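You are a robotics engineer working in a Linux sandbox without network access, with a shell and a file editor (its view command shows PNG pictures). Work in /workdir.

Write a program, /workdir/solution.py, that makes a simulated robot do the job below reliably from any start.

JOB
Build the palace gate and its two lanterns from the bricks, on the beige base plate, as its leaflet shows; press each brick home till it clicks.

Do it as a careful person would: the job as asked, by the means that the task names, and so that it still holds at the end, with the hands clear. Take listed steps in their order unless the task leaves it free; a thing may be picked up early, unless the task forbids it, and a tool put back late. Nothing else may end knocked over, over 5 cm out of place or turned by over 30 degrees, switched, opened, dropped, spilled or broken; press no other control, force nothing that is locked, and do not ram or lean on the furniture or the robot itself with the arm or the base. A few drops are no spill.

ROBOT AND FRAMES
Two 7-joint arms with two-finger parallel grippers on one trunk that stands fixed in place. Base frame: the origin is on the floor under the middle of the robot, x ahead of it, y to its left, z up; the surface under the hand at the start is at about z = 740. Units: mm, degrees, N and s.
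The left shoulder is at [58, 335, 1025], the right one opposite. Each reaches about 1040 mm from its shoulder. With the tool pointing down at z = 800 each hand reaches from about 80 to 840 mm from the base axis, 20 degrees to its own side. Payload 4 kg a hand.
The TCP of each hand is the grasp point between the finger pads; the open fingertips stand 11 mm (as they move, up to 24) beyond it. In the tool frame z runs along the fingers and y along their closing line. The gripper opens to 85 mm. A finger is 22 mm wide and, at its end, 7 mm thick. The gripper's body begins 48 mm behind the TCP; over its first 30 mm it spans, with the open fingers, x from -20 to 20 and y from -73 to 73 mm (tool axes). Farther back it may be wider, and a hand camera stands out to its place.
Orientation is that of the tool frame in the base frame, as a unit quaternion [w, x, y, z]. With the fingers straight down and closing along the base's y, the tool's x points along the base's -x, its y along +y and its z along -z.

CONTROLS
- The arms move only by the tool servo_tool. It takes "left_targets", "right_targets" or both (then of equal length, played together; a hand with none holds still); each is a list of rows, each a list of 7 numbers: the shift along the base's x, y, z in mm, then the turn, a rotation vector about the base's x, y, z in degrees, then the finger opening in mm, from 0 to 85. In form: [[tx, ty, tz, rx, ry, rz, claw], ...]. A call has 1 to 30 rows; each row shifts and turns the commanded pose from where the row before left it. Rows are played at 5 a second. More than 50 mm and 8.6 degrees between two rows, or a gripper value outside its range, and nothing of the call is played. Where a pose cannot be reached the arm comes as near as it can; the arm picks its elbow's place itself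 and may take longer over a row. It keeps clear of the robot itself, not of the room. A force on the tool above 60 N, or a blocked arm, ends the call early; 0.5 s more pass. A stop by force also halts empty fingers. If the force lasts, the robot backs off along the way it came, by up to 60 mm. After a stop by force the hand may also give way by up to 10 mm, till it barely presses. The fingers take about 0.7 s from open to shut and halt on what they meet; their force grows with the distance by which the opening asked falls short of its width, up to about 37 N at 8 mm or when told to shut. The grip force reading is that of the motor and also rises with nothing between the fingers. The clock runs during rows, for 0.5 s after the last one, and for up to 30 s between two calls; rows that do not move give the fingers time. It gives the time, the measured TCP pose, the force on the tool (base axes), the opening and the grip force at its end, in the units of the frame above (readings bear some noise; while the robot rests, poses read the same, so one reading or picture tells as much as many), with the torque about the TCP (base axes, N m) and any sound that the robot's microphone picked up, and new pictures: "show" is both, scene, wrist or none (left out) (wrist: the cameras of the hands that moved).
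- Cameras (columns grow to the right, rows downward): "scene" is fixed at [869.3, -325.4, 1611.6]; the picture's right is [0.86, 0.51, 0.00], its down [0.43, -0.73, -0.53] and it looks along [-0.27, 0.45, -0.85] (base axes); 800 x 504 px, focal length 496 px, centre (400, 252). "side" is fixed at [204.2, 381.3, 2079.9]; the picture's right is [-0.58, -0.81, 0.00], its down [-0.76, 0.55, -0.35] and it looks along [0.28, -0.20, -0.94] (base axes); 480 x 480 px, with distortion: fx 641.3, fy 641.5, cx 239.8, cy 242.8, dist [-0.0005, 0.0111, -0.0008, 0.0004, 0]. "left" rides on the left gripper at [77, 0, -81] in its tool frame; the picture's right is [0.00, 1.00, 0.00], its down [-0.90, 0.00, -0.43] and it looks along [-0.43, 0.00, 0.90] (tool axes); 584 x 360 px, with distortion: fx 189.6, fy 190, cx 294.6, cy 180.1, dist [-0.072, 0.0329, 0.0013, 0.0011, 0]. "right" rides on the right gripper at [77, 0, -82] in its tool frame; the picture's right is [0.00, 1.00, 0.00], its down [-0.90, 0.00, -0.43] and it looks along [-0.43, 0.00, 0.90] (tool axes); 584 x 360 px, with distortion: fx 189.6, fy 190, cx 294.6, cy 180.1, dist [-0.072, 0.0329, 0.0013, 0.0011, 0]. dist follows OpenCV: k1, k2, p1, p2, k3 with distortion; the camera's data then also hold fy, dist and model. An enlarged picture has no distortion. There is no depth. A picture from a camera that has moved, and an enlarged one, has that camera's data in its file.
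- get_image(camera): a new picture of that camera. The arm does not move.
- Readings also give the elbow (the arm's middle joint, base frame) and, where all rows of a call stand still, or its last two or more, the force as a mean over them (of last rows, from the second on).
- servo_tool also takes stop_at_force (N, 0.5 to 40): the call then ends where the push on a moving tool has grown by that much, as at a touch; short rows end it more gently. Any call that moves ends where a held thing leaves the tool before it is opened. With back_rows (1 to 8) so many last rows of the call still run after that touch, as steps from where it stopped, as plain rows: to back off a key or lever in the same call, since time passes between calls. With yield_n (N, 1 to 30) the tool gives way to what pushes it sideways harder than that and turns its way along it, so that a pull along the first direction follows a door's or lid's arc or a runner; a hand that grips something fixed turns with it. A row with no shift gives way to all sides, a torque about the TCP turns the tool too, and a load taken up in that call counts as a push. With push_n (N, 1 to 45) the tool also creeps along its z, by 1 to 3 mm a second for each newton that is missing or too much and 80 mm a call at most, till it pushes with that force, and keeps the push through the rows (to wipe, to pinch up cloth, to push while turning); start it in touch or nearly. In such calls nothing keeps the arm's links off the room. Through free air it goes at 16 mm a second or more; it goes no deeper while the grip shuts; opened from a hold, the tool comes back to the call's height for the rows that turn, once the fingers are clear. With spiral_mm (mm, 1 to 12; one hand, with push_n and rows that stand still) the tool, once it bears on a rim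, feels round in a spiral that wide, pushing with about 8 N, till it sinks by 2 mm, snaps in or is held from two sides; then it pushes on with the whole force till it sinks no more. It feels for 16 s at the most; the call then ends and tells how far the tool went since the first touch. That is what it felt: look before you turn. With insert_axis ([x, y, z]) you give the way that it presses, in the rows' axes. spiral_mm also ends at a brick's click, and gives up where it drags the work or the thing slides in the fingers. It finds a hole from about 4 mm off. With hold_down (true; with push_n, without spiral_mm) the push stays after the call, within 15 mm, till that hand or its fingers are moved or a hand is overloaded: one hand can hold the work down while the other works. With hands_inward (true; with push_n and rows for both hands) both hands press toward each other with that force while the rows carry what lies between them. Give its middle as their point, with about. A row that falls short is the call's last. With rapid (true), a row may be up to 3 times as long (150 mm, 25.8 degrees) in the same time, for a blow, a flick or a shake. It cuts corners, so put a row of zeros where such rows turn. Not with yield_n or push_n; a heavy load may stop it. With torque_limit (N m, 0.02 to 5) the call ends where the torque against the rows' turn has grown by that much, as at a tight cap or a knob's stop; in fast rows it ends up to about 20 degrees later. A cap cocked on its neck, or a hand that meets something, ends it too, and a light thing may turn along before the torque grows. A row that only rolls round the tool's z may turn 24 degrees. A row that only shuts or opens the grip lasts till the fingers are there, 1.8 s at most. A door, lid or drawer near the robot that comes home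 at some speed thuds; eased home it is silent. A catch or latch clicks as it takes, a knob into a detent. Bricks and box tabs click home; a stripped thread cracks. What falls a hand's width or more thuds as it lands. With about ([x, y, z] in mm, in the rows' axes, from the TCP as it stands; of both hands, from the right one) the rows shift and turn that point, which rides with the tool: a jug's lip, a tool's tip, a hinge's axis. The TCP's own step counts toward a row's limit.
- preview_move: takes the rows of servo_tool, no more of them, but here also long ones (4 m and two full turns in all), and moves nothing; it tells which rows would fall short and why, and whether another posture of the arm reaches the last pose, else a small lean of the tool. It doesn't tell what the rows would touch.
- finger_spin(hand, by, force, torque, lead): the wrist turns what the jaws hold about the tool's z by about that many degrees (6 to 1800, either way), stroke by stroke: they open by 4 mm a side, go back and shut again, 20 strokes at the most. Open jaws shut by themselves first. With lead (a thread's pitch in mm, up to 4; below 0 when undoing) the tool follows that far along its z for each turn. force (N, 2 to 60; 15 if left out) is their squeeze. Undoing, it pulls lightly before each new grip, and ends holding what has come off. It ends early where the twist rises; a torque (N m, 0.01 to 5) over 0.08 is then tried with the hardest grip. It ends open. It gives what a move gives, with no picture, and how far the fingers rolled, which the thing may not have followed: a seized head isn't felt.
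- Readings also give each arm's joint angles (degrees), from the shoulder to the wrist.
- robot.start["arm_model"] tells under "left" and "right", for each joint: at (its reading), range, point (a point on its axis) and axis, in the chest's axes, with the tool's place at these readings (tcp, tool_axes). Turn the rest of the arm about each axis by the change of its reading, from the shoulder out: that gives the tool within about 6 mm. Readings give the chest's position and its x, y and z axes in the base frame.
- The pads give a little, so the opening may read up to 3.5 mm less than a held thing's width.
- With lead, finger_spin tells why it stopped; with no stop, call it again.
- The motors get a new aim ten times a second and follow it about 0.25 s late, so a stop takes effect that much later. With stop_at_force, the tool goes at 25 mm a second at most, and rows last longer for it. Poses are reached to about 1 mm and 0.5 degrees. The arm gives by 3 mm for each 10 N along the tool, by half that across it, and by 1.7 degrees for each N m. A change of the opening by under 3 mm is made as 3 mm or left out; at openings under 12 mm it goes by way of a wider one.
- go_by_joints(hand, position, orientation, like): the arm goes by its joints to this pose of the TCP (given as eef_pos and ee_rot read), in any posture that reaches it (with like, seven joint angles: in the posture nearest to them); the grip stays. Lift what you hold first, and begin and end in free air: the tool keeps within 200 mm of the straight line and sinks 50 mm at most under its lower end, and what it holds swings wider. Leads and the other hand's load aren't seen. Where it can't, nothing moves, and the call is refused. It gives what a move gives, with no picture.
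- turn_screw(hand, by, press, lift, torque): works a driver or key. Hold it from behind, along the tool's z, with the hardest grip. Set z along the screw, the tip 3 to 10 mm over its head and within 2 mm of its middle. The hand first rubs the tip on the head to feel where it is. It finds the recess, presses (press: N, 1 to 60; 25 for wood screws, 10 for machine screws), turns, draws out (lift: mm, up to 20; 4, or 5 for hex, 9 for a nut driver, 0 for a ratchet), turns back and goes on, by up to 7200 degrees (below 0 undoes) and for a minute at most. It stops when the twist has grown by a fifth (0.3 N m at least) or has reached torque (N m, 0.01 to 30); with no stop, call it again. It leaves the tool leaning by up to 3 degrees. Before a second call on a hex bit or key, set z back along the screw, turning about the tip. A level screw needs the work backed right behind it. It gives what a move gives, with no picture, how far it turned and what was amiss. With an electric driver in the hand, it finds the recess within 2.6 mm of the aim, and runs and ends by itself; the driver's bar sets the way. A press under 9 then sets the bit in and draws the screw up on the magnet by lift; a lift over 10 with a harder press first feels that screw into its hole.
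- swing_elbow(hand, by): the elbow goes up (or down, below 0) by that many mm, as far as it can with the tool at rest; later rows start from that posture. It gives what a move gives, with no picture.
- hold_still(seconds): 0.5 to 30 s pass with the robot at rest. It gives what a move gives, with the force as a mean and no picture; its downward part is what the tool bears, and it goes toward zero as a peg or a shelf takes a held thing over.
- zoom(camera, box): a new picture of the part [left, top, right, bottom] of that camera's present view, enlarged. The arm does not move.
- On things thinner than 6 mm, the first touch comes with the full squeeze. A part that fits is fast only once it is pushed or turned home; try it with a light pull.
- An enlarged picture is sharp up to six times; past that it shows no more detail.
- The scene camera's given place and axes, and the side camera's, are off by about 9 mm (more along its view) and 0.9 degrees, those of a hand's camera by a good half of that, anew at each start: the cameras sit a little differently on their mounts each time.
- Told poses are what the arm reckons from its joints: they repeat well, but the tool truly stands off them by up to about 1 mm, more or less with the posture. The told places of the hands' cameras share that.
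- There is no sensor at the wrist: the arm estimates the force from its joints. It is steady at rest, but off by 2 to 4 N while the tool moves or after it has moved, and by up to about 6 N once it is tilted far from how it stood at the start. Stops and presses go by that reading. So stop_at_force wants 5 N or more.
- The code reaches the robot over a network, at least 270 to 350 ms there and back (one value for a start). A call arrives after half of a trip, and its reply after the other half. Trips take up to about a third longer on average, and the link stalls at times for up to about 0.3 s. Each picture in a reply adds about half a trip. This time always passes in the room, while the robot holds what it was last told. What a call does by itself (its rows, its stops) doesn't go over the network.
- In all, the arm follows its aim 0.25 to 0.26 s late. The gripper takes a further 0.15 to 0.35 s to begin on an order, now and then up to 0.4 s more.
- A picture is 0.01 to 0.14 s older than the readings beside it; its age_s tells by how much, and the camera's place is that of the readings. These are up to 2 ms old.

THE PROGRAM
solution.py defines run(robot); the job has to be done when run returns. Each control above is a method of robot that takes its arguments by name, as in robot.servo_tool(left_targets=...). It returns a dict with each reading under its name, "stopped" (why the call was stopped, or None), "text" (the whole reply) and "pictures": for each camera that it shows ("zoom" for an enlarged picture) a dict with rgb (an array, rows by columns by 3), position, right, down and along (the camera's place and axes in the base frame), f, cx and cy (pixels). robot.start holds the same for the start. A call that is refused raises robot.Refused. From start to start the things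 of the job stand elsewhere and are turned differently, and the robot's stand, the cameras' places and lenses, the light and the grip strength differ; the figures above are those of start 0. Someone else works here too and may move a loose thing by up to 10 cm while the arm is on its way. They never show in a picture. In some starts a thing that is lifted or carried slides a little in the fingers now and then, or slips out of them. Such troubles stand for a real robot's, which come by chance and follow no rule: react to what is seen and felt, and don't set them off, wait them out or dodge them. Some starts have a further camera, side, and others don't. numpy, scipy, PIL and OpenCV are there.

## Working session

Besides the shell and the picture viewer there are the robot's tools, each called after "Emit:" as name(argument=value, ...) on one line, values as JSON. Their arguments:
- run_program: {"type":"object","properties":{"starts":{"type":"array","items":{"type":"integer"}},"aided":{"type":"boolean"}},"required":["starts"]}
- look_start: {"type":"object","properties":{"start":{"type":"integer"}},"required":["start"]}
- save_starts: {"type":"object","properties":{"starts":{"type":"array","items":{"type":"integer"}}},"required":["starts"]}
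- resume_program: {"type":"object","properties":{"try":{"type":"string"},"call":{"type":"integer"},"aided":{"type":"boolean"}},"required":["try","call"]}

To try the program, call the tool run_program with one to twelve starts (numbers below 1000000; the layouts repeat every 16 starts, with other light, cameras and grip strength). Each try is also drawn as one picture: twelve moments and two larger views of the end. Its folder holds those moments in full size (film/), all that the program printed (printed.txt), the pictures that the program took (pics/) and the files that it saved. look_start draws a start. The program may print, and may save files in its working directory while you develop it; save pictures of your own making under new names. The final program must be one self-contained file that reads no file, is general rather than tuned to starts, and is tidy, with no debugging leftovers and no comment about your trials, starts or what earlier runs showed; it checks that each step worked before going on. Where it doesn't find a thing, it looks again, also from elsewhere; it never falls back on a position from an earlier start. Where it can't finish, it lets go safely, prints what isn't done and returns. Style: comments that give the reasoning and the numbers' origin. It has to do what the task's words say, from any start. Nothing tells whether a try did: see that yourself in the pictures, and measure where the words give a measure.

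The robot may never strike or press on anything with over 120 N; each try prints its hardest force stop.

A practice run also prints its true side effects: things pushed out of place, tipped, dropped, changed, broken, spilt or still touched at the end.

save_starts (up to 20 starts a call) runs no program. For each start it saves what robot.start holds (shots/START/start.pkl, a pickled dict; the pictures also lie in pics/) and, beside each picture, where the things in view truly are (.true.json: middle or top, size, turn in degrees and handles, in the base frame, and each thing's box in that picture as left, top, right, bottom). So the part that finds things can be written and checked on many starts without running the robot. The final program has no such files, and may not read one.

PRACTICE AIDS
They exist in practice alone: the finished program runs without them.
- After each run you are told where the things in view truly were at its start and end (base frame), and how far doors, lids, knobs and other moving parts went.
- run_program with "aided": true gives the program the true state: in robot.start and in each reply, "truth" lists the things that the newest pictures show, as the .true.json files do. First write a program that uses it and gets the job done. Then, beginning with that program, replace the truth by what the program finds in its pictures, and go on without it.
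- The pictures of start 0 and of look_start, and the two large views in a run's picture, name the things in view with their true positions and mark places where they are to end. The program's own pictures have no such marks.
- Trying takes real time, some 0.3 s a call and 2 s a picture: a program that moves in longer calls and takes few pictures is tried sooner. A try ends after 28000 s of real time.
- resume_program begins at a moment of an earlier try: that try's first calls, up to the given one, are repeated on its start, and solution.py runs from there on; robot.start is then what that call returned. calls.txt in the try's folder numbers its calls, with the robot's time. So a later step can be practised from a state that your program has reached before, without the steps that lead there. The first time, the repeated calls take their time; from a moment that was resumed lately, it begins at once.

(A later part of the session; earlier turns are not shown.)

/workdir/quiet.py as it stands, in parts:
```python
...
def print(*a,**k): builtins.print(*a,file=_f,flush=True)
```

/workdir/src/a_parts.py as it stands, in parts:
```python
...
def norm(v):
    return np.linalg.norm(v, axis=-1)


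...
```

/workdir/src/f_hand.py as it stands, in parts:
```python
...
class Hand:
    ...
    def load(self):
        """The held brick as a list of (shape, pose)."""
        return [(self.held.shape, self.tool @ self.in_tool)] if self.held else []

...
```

```bash
cd /workdir; cat exp_leaf.py; cat exp_loop.py; cat dbg.py; ls runs | tr '\n' ' '; df -h /workdir | tail -1
```

```text
_clear = Job.clear_hands
def clear_and_read(self):
    _clear(self)
    try:
        scene = self.scene
        leaf = scene.fixtures[0][1]
        hand = scene.hands[1]
        pts = carry(leaf, [(0, -210, 0), (0, 210, 0), (102, -210, 280), (102, 210, 280)])
        cam = hand.robot.start["pictures"]["scene"]
        R = np.stack([cam["right"], cam["down"], cam["along"]], 1)
        loc = (pts - cam["position"]) @ R
        px = loc[:, :2] / loc[:, 2:] * cam["f"] + (cam["cx"], cam["cy"])
        size = np.array(cam["rgb"].shape[1::-1])
        lo, hi = np.clip(px.min(0) - 10, 0, size - 50), np.clip(px.max(0) + 10, 50, size)
        z = hand.robot.zoom(camera="scene", box=[float(v) for v in (*lo, *hi)])["pictures"]["zoom"]
        pickle.dump(dict(pic=z, leaf=leaf), open("leaf.pkl", "wb"))
    except Exception as e:
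        log("LEAF failed", repr(e))
Job.clear_hands = clear_and_read

COUNT, PROB = 4, 0.8
_seat = Job.seat
_rng = []
def seat_with_drops(self, plan):
    scene, hand = self.scene, plan.hand
    if not _rng: _rng.append(np.random.default_rng(int(abs(self.origin[0] * 100))))
    rng = _rng[0]
    if self.planner.failures == 0 and rng.random() < PROB:
        spots = self.planner.free_spots(plan.brick)[:12]
        on_plate = rng.random() < 0.4
        for _ in range(60):
            p = carry(scene.plate, rng.uniform(-1, 1, 3) * (75, 60, 0)) if on_plate else spots[rng.integers(len(spots))][1]
            height = MODEL[scene.built][1][2, 3] + rng.uniform(25, 50) if on_plate else rng.uniform(40, 110)
            lean = rng.uniform(-25, 25) if on_plate else rng.uniform(-60, 60)
            tool = pose((*p[:2], TABLE + height + 35), turn(Z, rng.uniform(0, 360)) @ turn(X, rng.uniform(-1, 1) * (10 if on_plate else 40)) @ turn(Y, lean) @ DOWN)
            found = postures(hand.arm, [tool], hand.balls(), scene.room(hand), 10)
            if found and route(hand.arm, (hand.tool, hand.swivel), (tool, found[1]), hand.balls(), scene.room(hand, now=True), 0):
                scene.travel(hand, tool, found[1])
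                point = carry(hand.tool @ hand.in_tool, plan.brick.shape.middle)
                hand.let_go(55); hand.set_opening(0)
                raise Setback(f"DROP {plan.brick.kind} {on_plate}", point)
    _seat(self, plan)
Job.seat = seat_with_drops
MODEL = MODEL[:COUNT]
import builtins,pickle,re,time as _time
import numpy as np
_f=open('log.txt','w'); _n=open('notes.pkl','wb'); _views=[0]
np.set_printoptions(precision=2,suppress=True,linewidth=200,legacy='1.25')
def log(*a): builtins.print(*[('%.2f'%x if isinstance(x,float) else x) for x in a],file=_f,flush=True)
def keep_view(view,tool,opening):
    view.serial=_views[0]; _views[0]+=1
    png=cv2.imencode('.png',np.clip(view.rgb,0,255).astype(np.uint8),[cv2.IMWRITE_PNG_COMPRESSION,1])[1].tobytes()
    pickle.dump(dict(tag='view',n=view.serial,png=png,f=view.f,centre=view.centre,camera=view.camera,hand=view.hand,tool=tool,opening=opening),_n); _n.flush()
    log('    view',view.serial)
def note(tag,view,parts,fit,**k):
    names={id(s):k for k,s in KINDS.items()}; names[id(PLATE)]='plate'
    pickle.dump(dict(tag=tag,n=view.serial,camera=view.camera,parts=[(names[id(s)],l) for s,l in parts],pose=fit.pose if fit else None,match=fit.match if fit else 0,**k),_n); _n.flush()
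002_start14 003_start14 004_start14 006_start13 007_start0 008_start0 009_start1 009_start14 009_start8 009_start9 010_start0 010_start10 010_start11 010_start12 010_start13 010_start15 010_start2 010_start3 010_start4 010_start5 010_start6 010_start7 011_start6 012_start10 012_start6 013_start6 014_start10 014_start3 014_start6 015_start1 015_start10 015_start2 015_start3 015_start4 015_start5 015_start6 015_start7 016_start11 016_start12 016_start13 016_start14 016_start8 016_start9 017_start12 017_start14 017_start8 017_start9 018_start101 018_start104 018_start105 018_start106 018_start107 018_start108 018_start109 018_start110 018_start111 018_start96 018_start98 018_start99 /dev/vda        252G  5.6G   76G   7% /
```

```bash
cd /workdir; cat src/b_edges.py
```

```text
# ------------------------------------------------------------------ fitting shapes to pictures

class View:
    """An undistorted picture and its camera's pose (x right, y down, z along the view)."""

    def __init__(self, rgb, f, centre, camera, hand):
        self.rgb, self.f, self.centre, self.camera, self.hand = rgb, f, np.asarray(centre, float), camera, hand
        self.size = np.array(rgb.shape[1::-1])
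        self.hiders = []    # (solid, pose) of what may stand in front of the parts
        # The square root lifts the faint edges of the black bricks to the level of the others.
        tone = cv2.GaussianBlur(np.sqrt(rgb.astype(np.float32) + 4), (0, 0), 0.7)
        gx, gy = (cv2.Sobel(tone, cv2.CV_32F, *d, scale=1 / 8) for d in ((1, 0), (0, 1)))
        # Most of a picture is bare table, so a low quantile of the gradient is its grain.
        grain = np.quantile(np.sqrt(np.mean(gx[::3, ::3] ** 2 + gy[::3, ::3] ** 2, 2)), 0.3)
        self.slopes = gx, gy, max(0.06, 4.5 * grain)    # along columns, along rows, and what counts as an edge

    def behind(self, parts):
        """The same view, with what these (shape, pose) parts hide left out."""
        view = copy.copy(self)
        view.hiders = self.hiders + [(shape.body, place) for shape, place in parts]
        return view

    @property
    def eye(self):
        return self.camera[:3, 3]

    def project(self, points):
        local = (points - self.eye) @ self.camera[:3, :3]
        return local[..., :2] / np.maximum(local[..., 2:], 1.0) * self.f + self.centre

    def on_level(self, pixels, z):
        """Where the pixels' rays meet the level z."""
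        pixels = (np.asarray(pixels, float) - self.centre) / self.f
        rays = pixels @ self.camera[:3, :2].T + self.camera[:3, 2]
        return self.eye + rays * ((z - self.eye[2]) / np.minimum(rays[..., 2], -0.05))[..., None]

    def scale(self, point):
        """Pixels per mm at a point."""
        return self.f / max((point - self.eye) @ self.camera[:3, 2], 1.0)

    def shows(self, points, margin=2):
        pixels = self.project(points)
        shown = np.all((pixels >= margin) & (pixels <= self.size - 1 - margin), 1)
        for solid, place in self.hiders:
            back = inv(place)
            shown[shown] = ~solid.hides(carry(back, points[shown]), carry(back, self.eye))
        return shown

    def sample(self, image, pixels):
        pixels = pixels.astype(np.float32)
        return cv2.remap(image, pixels[..., 0], pixels[..., 1], cv2.INTER_LINEAR,
                         borderMode=cv2.BORDER_REPLICATE)


def edge_points(view, parts, place, hide=True):
    """The visible edge points of (shape, pose) parts that move together, and their normals in the picture."""
    points, tangents, rims = [], [], []
    for shape, local in parts:
        m = place @ local
        eye = carry(inv(m), view.eye)
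        seen = shape.seen_from(eye)
        points.append(carry(m, shape.points[seen]))
        tangents.append(shape.tangents[seen] @ m[:3, :3].T)
        rims.append(shape.light_rim[seen] & (unit(eye - shape.middle)[2] > 0.3))
    points, tangents, rims = map(np.concatenate, (points, tangents, rims))
    share = 1.0
    if hide:
        keep = view.shows(points)
        share = keep.mean()
        for shape, local in parts if len(parts) > 1 else ():
            back = inv(place @ local)
            keep[keep] = ~shape.body.hides(carry(back, points[keep]), carry(back, view.eye))
        points, tangents, rims = points[keep], tangents[keep], rims[keep]
    run = unit(view.project(points + tangents * 0.1) - view.project(points))
    return points, run[:, ::-1] * (1, -1), rims, share


def nearest_edges(view, pixels, normals, rims, reach):
    """For each pixel: how far along its normal the likeliest edge lies, and how clear it is (0 to 1)."""
    steps = np.arange(-np.ceil(2 * reach) - 2, np.ceil(2 * reach) + 2.1) / 2
    line = pixels[:, None] + normals[:, None] * steps[:, None]
    gx, gy, level = view.slopes
    gx, gy = view.sample(gx, line), view.sample(gy, line)
    nx, ny = normals[:, 0, None, None], normals[:, 1, None, None]
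    across = gx * nx + gy * ny
    across[rims] = np.maximum(across[rims], 0)
    across = np.sqrt(np.mean(across ** 2, 2))
    along = np.sqrt(np.mean((gx * ny - gy * nx) ** 2, 2))
    before, here, after = across[:, :-4], across[:, 2:-2], across[:, 4:]
    peak = (here >= across[:, 1:-3]) & (here > across[:, 3:-1])
    clear = np.maximum(here - along[:, 2:-2], 0) ** 2
    clear = peak * clear / (clear + level ** 2)
    row = np.arange(len(pixels))
    best = np.argmax(clear * np.exp(-(steps[2:-2] / reach) ** 2), 1)
    a, b, c = before[row, best], here[row, best], after[row, best]
    fine = np.clip(0.5 * (c - a) / np.maximum(2 * b - a - c, 1e-6), -0.5, 0.5)
    return steps[2:-2][best] + fine, clear[row, best]


class Fit:
    """A fitted pose with the evidence for it."""

    def __init__(self, view, parts, place):
        self.view, self.pose = view, place
        self.points, self.normals, self.rims, self.share = edge_points(view, parts, place)
        self.match = self.evidence = 0.0
        if len(self.points) < 12:
            return
        pixels = view.project(self.points)
        near = max(0.9, 0.35 * view.scale(place[:3, 3]))
        offsets, clear = nearest_edges(view, pixels, self.normals, self.rims, 2 * near)
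        self.weights = clear * np.exp(-(offsets / near) ** 2)
        self.pixels = pixels + self.normals * offsets[:, None]
        self.match = self.weights.mean()
        # Points that find no edge count against a shape, so that neither a part of
        # a larger brick nor a larger brick round a small one comes out best.
        self.evidence = np.sum(self.weights - 0.35)


# Ways in which a pose may move in a fit: (shift, turn) in the base frame.
ON_TABLE = np.eye(6)[[0, 1, 5]]
FREE = np.eye(6)


def refine(view, parts, place, ways=ON_TABLE, reach=2.0, slack=30.0):
    """Draws a pose onto the picture's edges from up to `reach` mm off.

    `slack` is how far each way is expected to go (mm, degrees); it holds the pose
    where the picture says little.
    """
    pixel_reach = reach * view.scale(place[:3, 3])
    hold = np.diag(1 / np.broadcast_to(slack, len(ways)) ** 2)
    gone = np.zeros(len(ways))
    for step in range(8):
        near = max(pixel_reach * 0.7 ** step, 1.2)
        if step in (0, 3):
            points, normals, rims, _ = edge_points(view, parts, place)
            local = carry(inv(place), points)
        if len(local) < 12:
            break
        points = carry(place, local)
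        pixels = view.project(points)
        offsets, clear = nearest_edges(view, pixels, normals, rims, near)
        moves = ways[:, None, :3] + np.cross(np.radians(ways[:, None, 3:]), points - place[:3, 3])
        rates = np.sum((view.project(points + 0.01 * moves) - pixels) * normals, 2).T / 0.01
        change = np.zeros(len(ways))
        for _ in range(3):
            weights = clear / (1 + ((offsets - rates @ change) / (0.4 * near)) ** 2) ** 2
            change = np.linalg.solve((rates.T * weights) @ rates + hold,
                                     (rates.T * weights) @ offsets - hold @ gone)
        gone += change
        twist = change @ ways
        place = pose(place[:3, 3] + twist[:3], turn(twist[3:]) @ place[:3, :3])
    return Fit(view, parts, place)


def alone(shape):
    return [(shape, np.eye(4))]


def scan(view, parts, guesses, radius, keep=3, hide=False):
    """Slides each guessed pose up to `radius` mm across the picture; gives the likeliest level poses."""
    gx, gy, level = view.slopes
    scale = view.scale(guesses[0][:3, 3])
    shrink = min(1.0, 1.1 / scale)      # a pixel per mm is enough here
    reach = int(np.ceil(radius * scale * shrink))
    models = []
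    for guess in guesses:
        points, normals, _, _ = edge_points(view, parts, guess, hide)
        stride = 1 + len(points) // 400
        models.append((view.project(points[::stride]), normals[::stride]))
    every = np.vstack([m[0] for m in models])
    if not len(every):
        return []
    corner = np.maximum(every.min(0), -view.size) - (reach + 2) / shrink
    extent = np.minimum(every.max(0), 2 * view.size) - corner + (reach + 3) / shrink
    x0, y0 = np.floor(corner).astype(int)
    width, height = np.ceil(extent).astype(int)
    cut = np.float32([[1, 0, -x0], [0, 1, -y0]])
    gx, gy = (cv2.warpAffine(g, cut, (width, height), flags=cv2.INTER_NEAREST) for g in (gx, gy))
    xx, xy, yy = (gx * gx).mean(2), (gx * gy).mean(2), (gy * gy).mean(2)
    maps = []
    for a in np.arange(8) * np.pi / 8:
        lead = np.maximum((xx - yy) * np.float32(np.cos(2 * a)) + xy * np.float32(2 * np.sin(2 * a)), 0)
        lead = lead ** 3 / ((xx + yy) ** 2 + 1e-9)
        lead = cv2.GaussianBlur(lead / (lead + np.float32(2 * level ** 2)), (0, 0), 0.6 / shrink)
        maps.append(cv2.resize(lead, None, fx=shrink, fy=shrink, interpolation=cv2.INTER_AREA))
    windows = np.lib.stride_tricks.sliding_window_view(np.array(maps), (2 * reach + 1,) * 2, (1, 2))
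    found = []
    for guess, (pixels, normals) in zip(guesses, models):
        if len(pixels) < 12:
            continue
        at = np.round((pixels - (x0, y0) + 0.5) * shrink - 0.5).astype(int) - reach
        at = np.clip(at, 0, np.array(windows.shape[2:0:-1]) - 1)
        bins = np.round(np.arctan2(normals[:, 1], normals[:, 0]) * 8 / np.pi).astype(int) % 8
        score = np.zeros(windows.shape[3:], np.float32)
        for k in range(0, len(bins), 50):
            score += windows[bins[k:k + 50], at[k:k + 50, 1], at[k:k + 50, 0]].sum(0)
        score /= len(bins)
        middle = view.on_level(pixels.mean(0), carry(guess, parts[0][0].middle * 2)[2])
        for _ in range(keep):
            row, column = np.unravel_index(score.argmax(), score.shape)
            slide = (np.array([column, row]) - reach) / shrink
            found.append((score[row, column],
                          shifted(guess, view.on_level(pixels.mean(0) + slide, middle[2]) - middle)))
            score[max(row - 3, 0):row + 4, max(column - 3, 0):column + 4] = 0
    found.sort(key=lambda item: -item[0])
    best = []
    for _, place in found:
        if all(norm(place[:3, 3] - b[:3, 3]) > 3 or norm(rotvec(place[:3, :3] @ b[:3, :3].T)) > 12 for b in best):
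            best.append(place)
            if len(best) == keep:
                break
    return best


def spun(place, angles, pivot=(0, 0, 0)):
    """The pose turned about the vertical through one of its points, by each angle."""
    centre = carry(place, pivot)
    return [pose(centre) @ flat(0, 0, 0, a) @ pose(-centre) @ place for a in angles]


def strongest(fits):
    return max(fits, key=lambda fit: fit.evidence, default=None)


def locate(view, parts, guesses, radius, keep=3, ways=ON_TABLE):
    """The best fit near the guesses, or None."""
    best = strongest(refine(view, parts, p, ways) for p in scan(view, parts, guesses, radius, keep))
    if best and 0.28 < best.match < 0.65:
        # Between two guesses a fit can catch on the wrong edges: try finer steps round it.
        again = scan(view, parts, spun(best.pose, range(-6, 7, 2), parts[0][0].middle), 4, 2)
        best = strongest([best] + [refine(view, parts, p, ways, 1.2) for p in again])
    return best


def stitch(pictures):
    """One picture, focal length and centre from enlargements taken from one place."""
    f = max(p["f"] for p in pictures)
    if len(pictures) == 1:
        return pictures[0]["rgb"], f, (pictures[0]["cx"], pictures[0]["cy"])
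    spans = np.array([(np.array([(0, 0), np.array(p["rgb"].shape[1::-1]) - 1]) - (p["cx"], p["cy"])) * f / p["f"]
                      for p in pictures])
    centre = -np.floor(spans[:, 0].min(0))
    size = tuple(np.ceil(spans[:, 1].max(0) + centre).astype(int))
    total, weight = np.zeros((*size[::-1], 3), np.float32), np.zeros(size[::-1], np.float32)
    for p, span in sorted(zip(pictures, spans), key=lambda item: norm(item[1].mean(0))):
        k = f / p["f"]
        move = np.float32([[k, 0, span[0, 0] + centre[0]], [0, k, span[0, 1] + centre[1]]])
        rows, columns = (np.minimum(np.arange(n), np.arange(n)[::-1]) for n in p["rgb"].shape[:2])
        feather = cv2.warpAffine(np.float32(np.outer(rows, columns)), move, size)
        tile = cv2.warpAffine(np.float32(p["rgb"]), move, size, flags=cv2.INTER_CUBIC,
                              borderMode=cv2.BORDER_REPLICATE)
        # Each enlargement has its own exposure: match it where it overlaps the others.
        both = (feather > 100) & (weight > 100)
        if both.any():
            tile *= np.median((total[both][::7] / weight[both][::7, None] + 1) / (tile[both][::7] + 1), 0)
        total += tile * feather[..., None]
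        weight += feather
    return np.clip(total / np.maximum(weight, 1e-3)[..., None], 0, None), f, centre
```

```bash
cd /workdir; cat src/c_find.py
```

```text
# ------------------------------------------------------------------ finding things on the table

def peaks(view, image, least, weight=None):
    """Points at brick height where an image's mean over a brick's width is highest, the highest first."""
    shrink = 0.4 / view.scale(view.on_level(view.size / 2, TABLE))

    def smooth(values):
        return cv2.GaussianBlur(cv2.resize(values, None, fx=shrink, fy=shrink, interpolation=cv2.INTER_AREA),
                                (0, 0), 4.0)

    mean = smooth(image)
    if weight is not None:
        weight = smooth(weight)
        mean /= weight + 0.1 * weight.max() + 1e-9
    rows, columns = np.nonzero((mean >= cv2.dilate(mean, np.ones((9, 9)))) & (mean > least))
    order = np.argsort(-mean[rows, columns])
    spots = view.on_level((np.stack([columns, rows], 1)[order] + 0.5) / shrink, TABLE + COURSE * 0.7)
    return spots[view.shows(spots)]


def busy_spots(view, known=(), least=0.1):
    """Points round which the picture is rich in sharp edges, other than those of known (shape, pose) parts."""
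    gx, gy, level = view.slopes
    sharp = np.float32(np.mean(gx * gx + gy * gy, 2) > max(0.18, 1.4 * level) ** 2)
    for shape, place in known:
        outline = cv2.convexHull(np.int32(view.project(carry(place, shape.hull))))
        cv2.fillConvexPoly(sharp, outline, 0)
        cv2.polylines(sharp, [outline], True, 0, 9)
    return peaks(view, sharp, least)


def covered_spots(fit):
    """Points round which a fitted thing's edges are missing from the picture: something lies on it."""
    view = fit.view
    missing, expected = np.zeros((2, *view.size[::-1]), np.float32)
    if fit.match:
        cells = tuple(np.int32(view.project(fit.points)).T[::-1])
        np.add.at(missing, cells, 1 - fit.weights)
        np.add.at(expected, cells, 1)
    return peaks(view, missing, 0.45, expected)


def colours_at(view, points):
    """The picture's colours (0 to 255) at those of the points that it shows."""
    points = points[view.shows(points)]
    if not len(points):
        return np.zeros((0, 3))
    return view.sample(view.rgb, view.project(points)[None])[0].astype(float)


def colour_name(view, points, ring):
    """The colour of a patch, or "plain" for black, grey and white; and its lightness against a ring round it."""
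    inside, outside = colours_at(view, points), colours_at(view, ring)
    if min(len(inside), len(outside)) < 4:
        return None, 1.0
    light = np.median(inside.max(1)) / (np.median(outside.max(1)) + 1)
    # Gloss only pales a colour, so the more saturated half tells the hue.
    depth = np.ptp(inside, axis=1) / (inside.max(1) + 12)
    deep = depth >= np.median(depth)
    if np.median(depth[deep]) < 0.25:
        return "plain", light
    hue = cv2.cvtColor(np.float32(inside[deep].mean(0))[None, None], cv2.COLOR_RGB2HSV)[0, 0, 0]
    name, middle = min(HUES.items(), key=lambda item: abs(wrap(hue - item[1])))
    return (name if abs(wrap(hue - middle)) < 25 else None), light


def disc(radius, step=2.0):
    points = np.mgrid[-radius:radius + 0.1:step, -radius:radius + 0.1:step, 0:1].reshape(3, -1).T
    return points[norm(points) <= radius]


def looks_like(view, kind, place):
    """Whether the picture has that kind's colour where such a brick would be."""
    shape, colour = KINDS[kind], kind.split()[0]
    low, high = shape.body.corners.min(0) + 2, shape.body.corners.max(0) - 2
    points = np.mgrid[low[0]:high[0]:9j, low[1]:high[1]:7j, low[2]:high[2]:4j].reshape(3, -1).T
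    ring = carry(place, shape.middle) + circle(40) * (shape.radius + 16)
    name, light = colour_name(view, carry(place, points[shape.body.distance(points) < -1.5]), ring)
    if colour in HUES:
        return name == colour
    # Glare and shade shift the lightness a lot; the shapes tell these three apart anyway.
    low, high = {"black": (0, 1.0), "grey": (0.45, 1.35), "white": (0.85, 9)}[colour]
    hollow = (view.eye - place[:3, 3]) @ place[:3, 2] < 0      # its shaded inside is in view
    return name == "plain" and low * (0.5 if hollow else 1) < light < high


def best_row(view, parts, fit, ways=ON_TABLE):
    """Studs fit about as well when shifted by a row; the outlines decide."""
    for _ in range(4):
        steps = [pose((i * PITCH, j * PITCH, 0)) for i in (-1, 0, 1) for j in (-1, 0, 1) if i or j]
        other = max((Fit(view, parts, fit.pose @ step) for step in steps), key=lambda f: f.evidence)
        if other.evidence < 0.7 * fit.evidence:
            break
        other = refine(view, parts, other.pose, ways, 1.0)
        if other.evidence < fit.evidence + 12:      # with both its ends out of sight, any row is as good
            break
        fit = other
    return fit


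class Brick:
    """A loose brick."""

    def __init__(self, kind, place, quality=1.0):
        self.kind, self.shape, self.pose, self.quality = kind, KINDS[kind], place, quality

    @property
    def middle(self):
        return carry(self.pose, self.shape.middle)

    @property
    def up(self):
        """Its own direction that points upward."""
        return self.pose[2, :3]

    @property
    def standing(self):
        """Whether it is upright on the table."""
        return self.up[2] > 0.9999 and abs(self.pose[2, 3] - TABLE) < 0.1

    def distance(self, points):
        return self.shape.body.distance(carry(inv(self.pose), points))


def identify(view, spot):
    """The upright brick at a spot, if any."""
    colour, _ = colour_name(view, spot + disc(12), spot + circle(24) * 45)
    best, evidence = None, -np.inf
    for kind, shape in KINDS.items():
        own = kind.split()[0]
        if colour != (own if own in HUES else "plain"):
            continue
        # Steps of yaw that move a corner by 4 mm. A spot lies over the studs rather than the middle.
        angles = np.arange(0, shape.symmetry, np.degrees(4 / shape.radius))
        pivot = shape.studs.mean(0) * (0.5, 0, 0)
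        guesses = spun(flat(spot[0] - pivot[0], spot[1], TABLE, 0), angles, pivot)
        fit = locate(view, alone(shape), guesses, 0.7 * shape.half[0] + 7, keep=2)
        if fit and len(shape.studs) > 4:
            fit = best_row(view, alone(shape), fit)
        if fit and fit.evidence > evidence and fit.match > 0.45 and looks_like(view, kind, fit.pose):
            best, evidence = Brick(kind, fit.pose, fit.match * fit.share), fit.evidence
    return best


def find_bricks(view, wanted):
    """The upright bricks in a picture; `wanted` tells which spots are worth a search."""
    found = []
    for spot in busy_spots(view):
        if wanted(spot) and all(b.distance([*spot[:2], TABLE + 3]) > 4 for b in found):
            found += filter(None, [identify(view, spot)])
    return [b for b in found if b.quality > 0.4]


def tilts(shape):
    """Directions of a shape that may point up when it leans on something, about 12 degrees apart."""
    return [turn(Z, azimuth) @ turn(Y, polar) @ Z for polar in range(12, 180, 12) for azimuth in np.linspace(
        0, shape.symmetry, int(np.ceil(shape.symmetry / 12 * np.sin(np.radians(polar)))), endpoint=False)]


def supports(view, spot, known):
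    """Where the ray through a spot passes just over the table or a known part: (point, level) pairs."""
    found = []
    for shape, place in [(None, None), *known]:
        level = TABLE if shape is None else carry(place, shape.hull)[:, 2].max()
        point = view.on_level(view.project(spot), level + COURSE * 0.7)
        near = shape is None or shape.bounds.distance(carry(inv(place), (*point[:2], level - 2))) < 12
        if near and all(abs(level - other) > 15 for _, other in found):
            found.append((point, level))
    return found


def fit_fallen(view, spot, kind, known, leaning):
    """The fit of a brick at a spot that lies on any face, on the table or on known parts, or else leans."""
    shape, fits = KINDS[kind], []
    parts, yaws = alone(shape), np.arange(0, 360, np.degrees(4 / shape.radius))
    ups = tilts(shape) if leaning else [
        up for up in shape.rests if up[2] or np.degrees(np.arctan2(up[1], up[0]) + 0.01) % 360 < shape.symmetry]
    turns = [turn(Z, yaw) @ rot for rot in map(righting, ups) for yaw in yaws]
    for point, level in supports(view, spot, known):
        guesses = [shape.lying(rot, point, level) for rot in turns]
        for guess in scan(view, parts, guesses, 0.7 * shape.half[0] + 9, 12 if leaning else 8):
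            fit = refine(view, parts, guess, ON_TABLE, 2.5)
            fits.append(refine(view, parts, refine(view, parts, fit.pose, FREE).pose, FREE, 1.0))

    def possible(fit):
        middle = carry(fit.pose, shape.middle)
        return (fit.match > 0.48 and fit.share > 0.5 and carry(fit.pose, shape.hull)[:, 2].min() > TABLE - 10
                and all(other.body.distance(carry(inv(place), middle)) > 1 for other, place in known)
                and looks_like(view, kind, fit.pose))

    return strongest(filter(possible, fits))


def find_fallen(view, spots, kind, known):
    """A brick of a kind, however it lies, at one of the spots (the likeliest first), or None."""
    colour = kind.split()[0]
    # The beige of the plate round a black, grey or white brick may pass for yellow.
    names = (colour,) if colour in HUES else ("plain", "yellow", None)
    spots = [spot for spot in spots if colour_name(view, spot + disc(12), spot + circle(24) * 45)[0] in names]
    best = None
    for leaning, count in ((False, 12), (True, 3)):     # the search through all tilts takes seconds a spot
        for spot in spots[:count]:
            best = strongest(filter(None, [best, fit_fallen(view, spot, kind, known, leaning)]))
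        if best and best.match > 0.68:
            break
        if best:
            spots.insert(0, carry(best.pose, KINDS[kind].middle))
    return best


def settle(view, shape, fit, known):
    """Frees a fit in all ways; but a brick that fits about as well flat on the bare table lies there."""
    parts = alone(shape)
    free = refine(view, parts, refine(view, parts, fit.pose, FREE).pose, FREE, 1.0)
    place = shape.settled(free.pose)
    point = view.on_level(view.project(carry(free.pose, shape.middle)), carry(place, shape.middle)[2])
    level = refine(view, parts, shape.lying(place[:3, :3], point))
    corners = carry(level.pose, shape.hull) + 2 * Z
    clear = all(other.body.distance(carry(inv(at), corners)).min() > -1.5 for other, at in known)
    return level if clear and level.match > free.match - 0.08 else free


def distinct(bricks):
    """Of bricks that overlap, the best seen."""
    kept = []
    for brick in sorted(bricks, key=lambda b: -b.quality):
        if all(min(k.distance(brick.middle), brick.distance(k.middle)) > 8 for k in kept):
            kept.append(brick)
    return kept


# A map of the table in the base frame, as far as the arms reach.
CELL = 3.0
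MAP = np.mgrid[200:1100:CELL, -750:750:CELL].transpose(1, 2, 0)


def from_above(view, z):
    """The picture laid on the map at a level, and where it shows anything."""
    points = np.dstack([MAP, np.full(MAP.shape[:2], z)])
    shown = view.shows(points.reshape(-1, 3), 4).reshape(MAP.shape[:2])
    smooth = cv2.GaussianBlur(np.float32(view.rgb), (0, 0), 1.2)
    return view.sample(smooth, view.project(points)), shown


def beige_patches(views):
    """(x, y, yaw) of the beige patches that are large enough to be the plate, the largest first."""
    mask = np.zeros(MAP.shape[:2], np.uint8)
    for view in views:
        rgb, shown = from_above(view, TABLE + THIN + 2)
        hue, depth, _ = cv2.split(cv2.cvtColor(rgb, cv2.COLOR_RGB2HSV))
        mask |= shown & (hue > 30) & (hue < 62) & (depth > 0.16) & (depth < 0.6)
    mask = cv2.morphologyEx(mask, cv2.MORPH_CLOSE, np.ones((3, 3)))
    mask = cv2.morphologyEx(mask, cv2.MORPH_OPEN, cv2.getStructuringElement(cv2.MORPH_ELLIPSE, (7, 7)))
    patches = []
    outlines = cv2.findContours(mask, cv2.RETR_EXTERNAL, cv2.CHAIN_APPROX_SIMPLE)[0]
    for outline in sorted(outlines, key=cv2.contourArea, reverse=True):
        if cv2.contourArea(outline) * CELL ** 2 > 0.2 * 4 * np.prod(PLATE.half):
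            centre, sides, angle = cv2.minAreaRect(np.float32(MAP[outline[:, 0, 1], outline[:, 0, 0]]))
            patches.append((*centre, angle + 90 * (sides[0] < sides[1])))
    return patches


def find_bare_plate(view):
    """The plate's free pose in a picture from a camera that may sit 25 mm off its told place."""
    best = None
    for x, y, yaw in beige_patches([view])[:2]:
        for depth in (0, -7, 7, -14, 14, -21, 21):
            guess = flat(x, y, TABLE, yaw)
            guess = shifted(guess, depth * unit(guess[:3, 3] - view.eye))
            fit = locate(view, alone(PLATE), spun(guess, (-4, -2, 0, 2, 4)), 12, 1, FREE[[0, 1, 2, 5]])
            if fit and (best is None or fit.evidence > best.evidence):
                best = fit
            if best and best.match > 0.75:
                break
    if best is None or best.match < 0.4:
        return None
    best = best_row(view, alone(PLATE), refine(view, alone(PLATE), best.pose, FREE, 1.0), FREE)
    best = refine(view, alone(PLATE), best.pose, FREE, 0.7)
    return best if best.match > 0.6 else None


def fit_assembly(view, parts, guesses, radius):
    """The fit of the plate and the bricks on it; the camera may be a little off in height and tilt."""
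    guess = (scan(view, parts, guesses, radius, 1, True) + guesses)[0]
    fit = best_row(view, parts, refine(view, parts, guess, FREE[[0, 1, 2, 5]], 2.0, (30, 30, 1, 30)))
    return refine(view, parts, fit.pose, FREE, 0.8, (30, 30, 1, 0.2, 0.2, 30))


def find_assembly(view, parts, last):
    """The same fit, near the plate's last pose or else wherever the picture is beige."""
    fit = fit_assembly(view, parts, spun(last, (-2, 0, 2)), 7)
    for x, y, yaw in beige_patches([view])[:1] if fit.match < 0.5 else ():
        fits = [fit_assembly(view, parts, spun(flat(x, y, TABLE, yaw + quarter), range(-6, 7, 2)), 24)
                for quarter in (0, 90, 180, 270)]
        fit = strongest([fit] + [other for other in fits if other.match > 0.5 and other.share > 0.4])
    return fit


def mount_error(fits):
    """How a hand's camera sits off its told pose, and the plate's pose, from views of the plate from all round."""
    def misfit(p):
        error, plate = pose(p[:3], turn(p[3:6])), flat(p[6], p[7], TABLE, p[8])
        rows = [p[:3] / 6, p[3:6] / 0.6]    # the mounts' stated scatter
        for fit in fits:
            seen = fit.view.camera @ error @ inv(fit.view.camera) @ fit.pose
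            tilt = np.degrees(seen[:2, 2])
            rows += [(seen[:3, 3] - plate[:3, 3]) / 0.4, tilt / 0.15, [wrap(yaw_of(seen) - p[8], 180) / 0.1]]
        return np.concatenate(rows)

    first = fits[0].pose
    p = least_squares(misfit, [0, 0, 0, 0, 0, 0, *first[:2, 3], yaw_of(first)]).x
    return pose(p[:3], turn(p[3:6])), flat(p[6], p[7], TABLE, p[8])


def step_map(views, axis, before, beyond):
    """How much lighter (log) the map is some cells beyond each cell than some before it, along x or y."""
    total, count = np.zeros((2, *MAP.shape[:2]), np.float32)
    for view in views:
        rgb, shown = from_above(view, TABLE)
        light = np.log(rgb.mean(2) + 10)
        both = np.roll(shown, -beyond, axis) & np.roll(shown, before, axis)
        total += both * np.clip(np.roll(light, -beyond, axis) - np.roll(light, before, axis), -0.25, 0.25)
        count += both
    return total / np.maximum(count, 1)


def best_line(image, length, angles, allowed):
    """The stretch (mean value, middle, yaw) along which a map is highest."""
    best, half = (-np.inf, None, None), int(length / CELL / 2)
    for angle in angles:
        kernel = np.zeros((2 * half + 1,) * 2, np.float32)
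        cells = np.round(half + np.arange(-half, half + 1)[:, None] * turn(Z, angle)[:2, 0]).astype(int)
        np.add.at(kernel, tuple(cells.T), 1 / len(cells))
        score = np.where(allowed, cv2.filter2D(image, -1, kernel, borderType=cv2.BORDER_CONSTANT), -np.inf)
        at = np.unravel_index(score.argmax(), score.shape)
        best = max(best, (score[at], MAP[at], angle), key=lambda item: item[0])
    return best


# The leaflet is an A3 tent card whose pages lean by 20 degrees; x points from its front foot to its back.
LEAFLET_WIDTH = 420.0
LEAFLET = Solid([(0, 0), (204, 0), (102, 280)], 1, -LEAFLET_WIDTH / 2, LEAFLET_WIDTH / 2)


def find_leaflet(views, plate):
    """The leaflet's pose: its foot is the long line with white paper beyond and darker table before it."""
    steps = np.minimum(step_map(views, 0, 2, 1), step_map(views, 0, 8, 1))
    score, middle, yaw = best_line(steps, LEAFLET_WIDTH, np.arange(50, 130.1, 1.0), MAP[..., 0] > plate[0])
    return flat(*middle, TABLE, yaw - 90) if score > 0.1 else None


def find_wall(views, side, beyond):
    """The pose (y into the wall) of a wall along the table's left (+1) or right (-1) end, if there is one."""
    steps = np.abs(step_map(views, 1, 2, 2))
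    allowed = (np.abs(MAP[..., 0] - 600) < CELL) & (MAP[..., 1] * side > beyond)
    score, middle, yaw = best_line(steps, 300, np.arange(-8, 8.1, 1.0), allowed)
    return flat(*middle, TABLE, yaw + 90 - 90 * side) if score > 0.1 else None
```

```bash
cd /workdir; cat > /tmp/lf.py <<'E'
import pickle,glob,cv2,numpy as np
tiles=[]
for d in sorted(glob.glob('/workdir/runs/018_start*')):
    try: r=pickle.load(open(d+'/leaf.pkl','rb'))
    except Exception as e: print(d,e); continue
    z=r['pic']; leaf=r['leaf']
    W,H=630,447
    u,v=np.meshgrid(np.linspace(225,-225,W),np.linspace(1.05,-0.05,H))
    P=np.stack([102*v,u,280*v],-1)@leaf[:3,:3].T+leaf[:3,3]
    R=np.stack([z['right'],z['down'],z['along']],1)
    l=(P-z['position'])@R
    px=(l[...,:2]/l[...,2:]*z['f']+(z['cx'],z['cy'])).astype(np.float32)
    im=cv2.remap(z['rgb'],px[...,0],px[...,1],cv2.INTER_CUBIC)
    n=np.array([-280,0,102.])@leaf[:3,:3].T; n/=np.linalg.norm(n); e=z['position']-leaf[:3,3]; print(d[-8:],round(float(n@e/np.linalg.norm(e)),2))
    cv2.putText(im,d[-3:],(5,20),0,0.7,(255,0,0),2)
    tiles.append(im)
while len(tiles)%3: tiles.append(tiles[0]*0)
im=np.vstack([np.hstack(tiles[i:i+3]) for i in range(0,len(tiles),3)])
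cv2.imwrite('/workdir/v/t.png',im[...,::-1])
E
./py /tmp/lf.py
```

```text
start101 0.41
start104 0.36
start105 0.66
start106 0.15
start107 0.25
start108 0.31
start109 0.8
start110 0.77
start111 0.78
_start96 0.35
_start98 0.63
_start99 0.16
```

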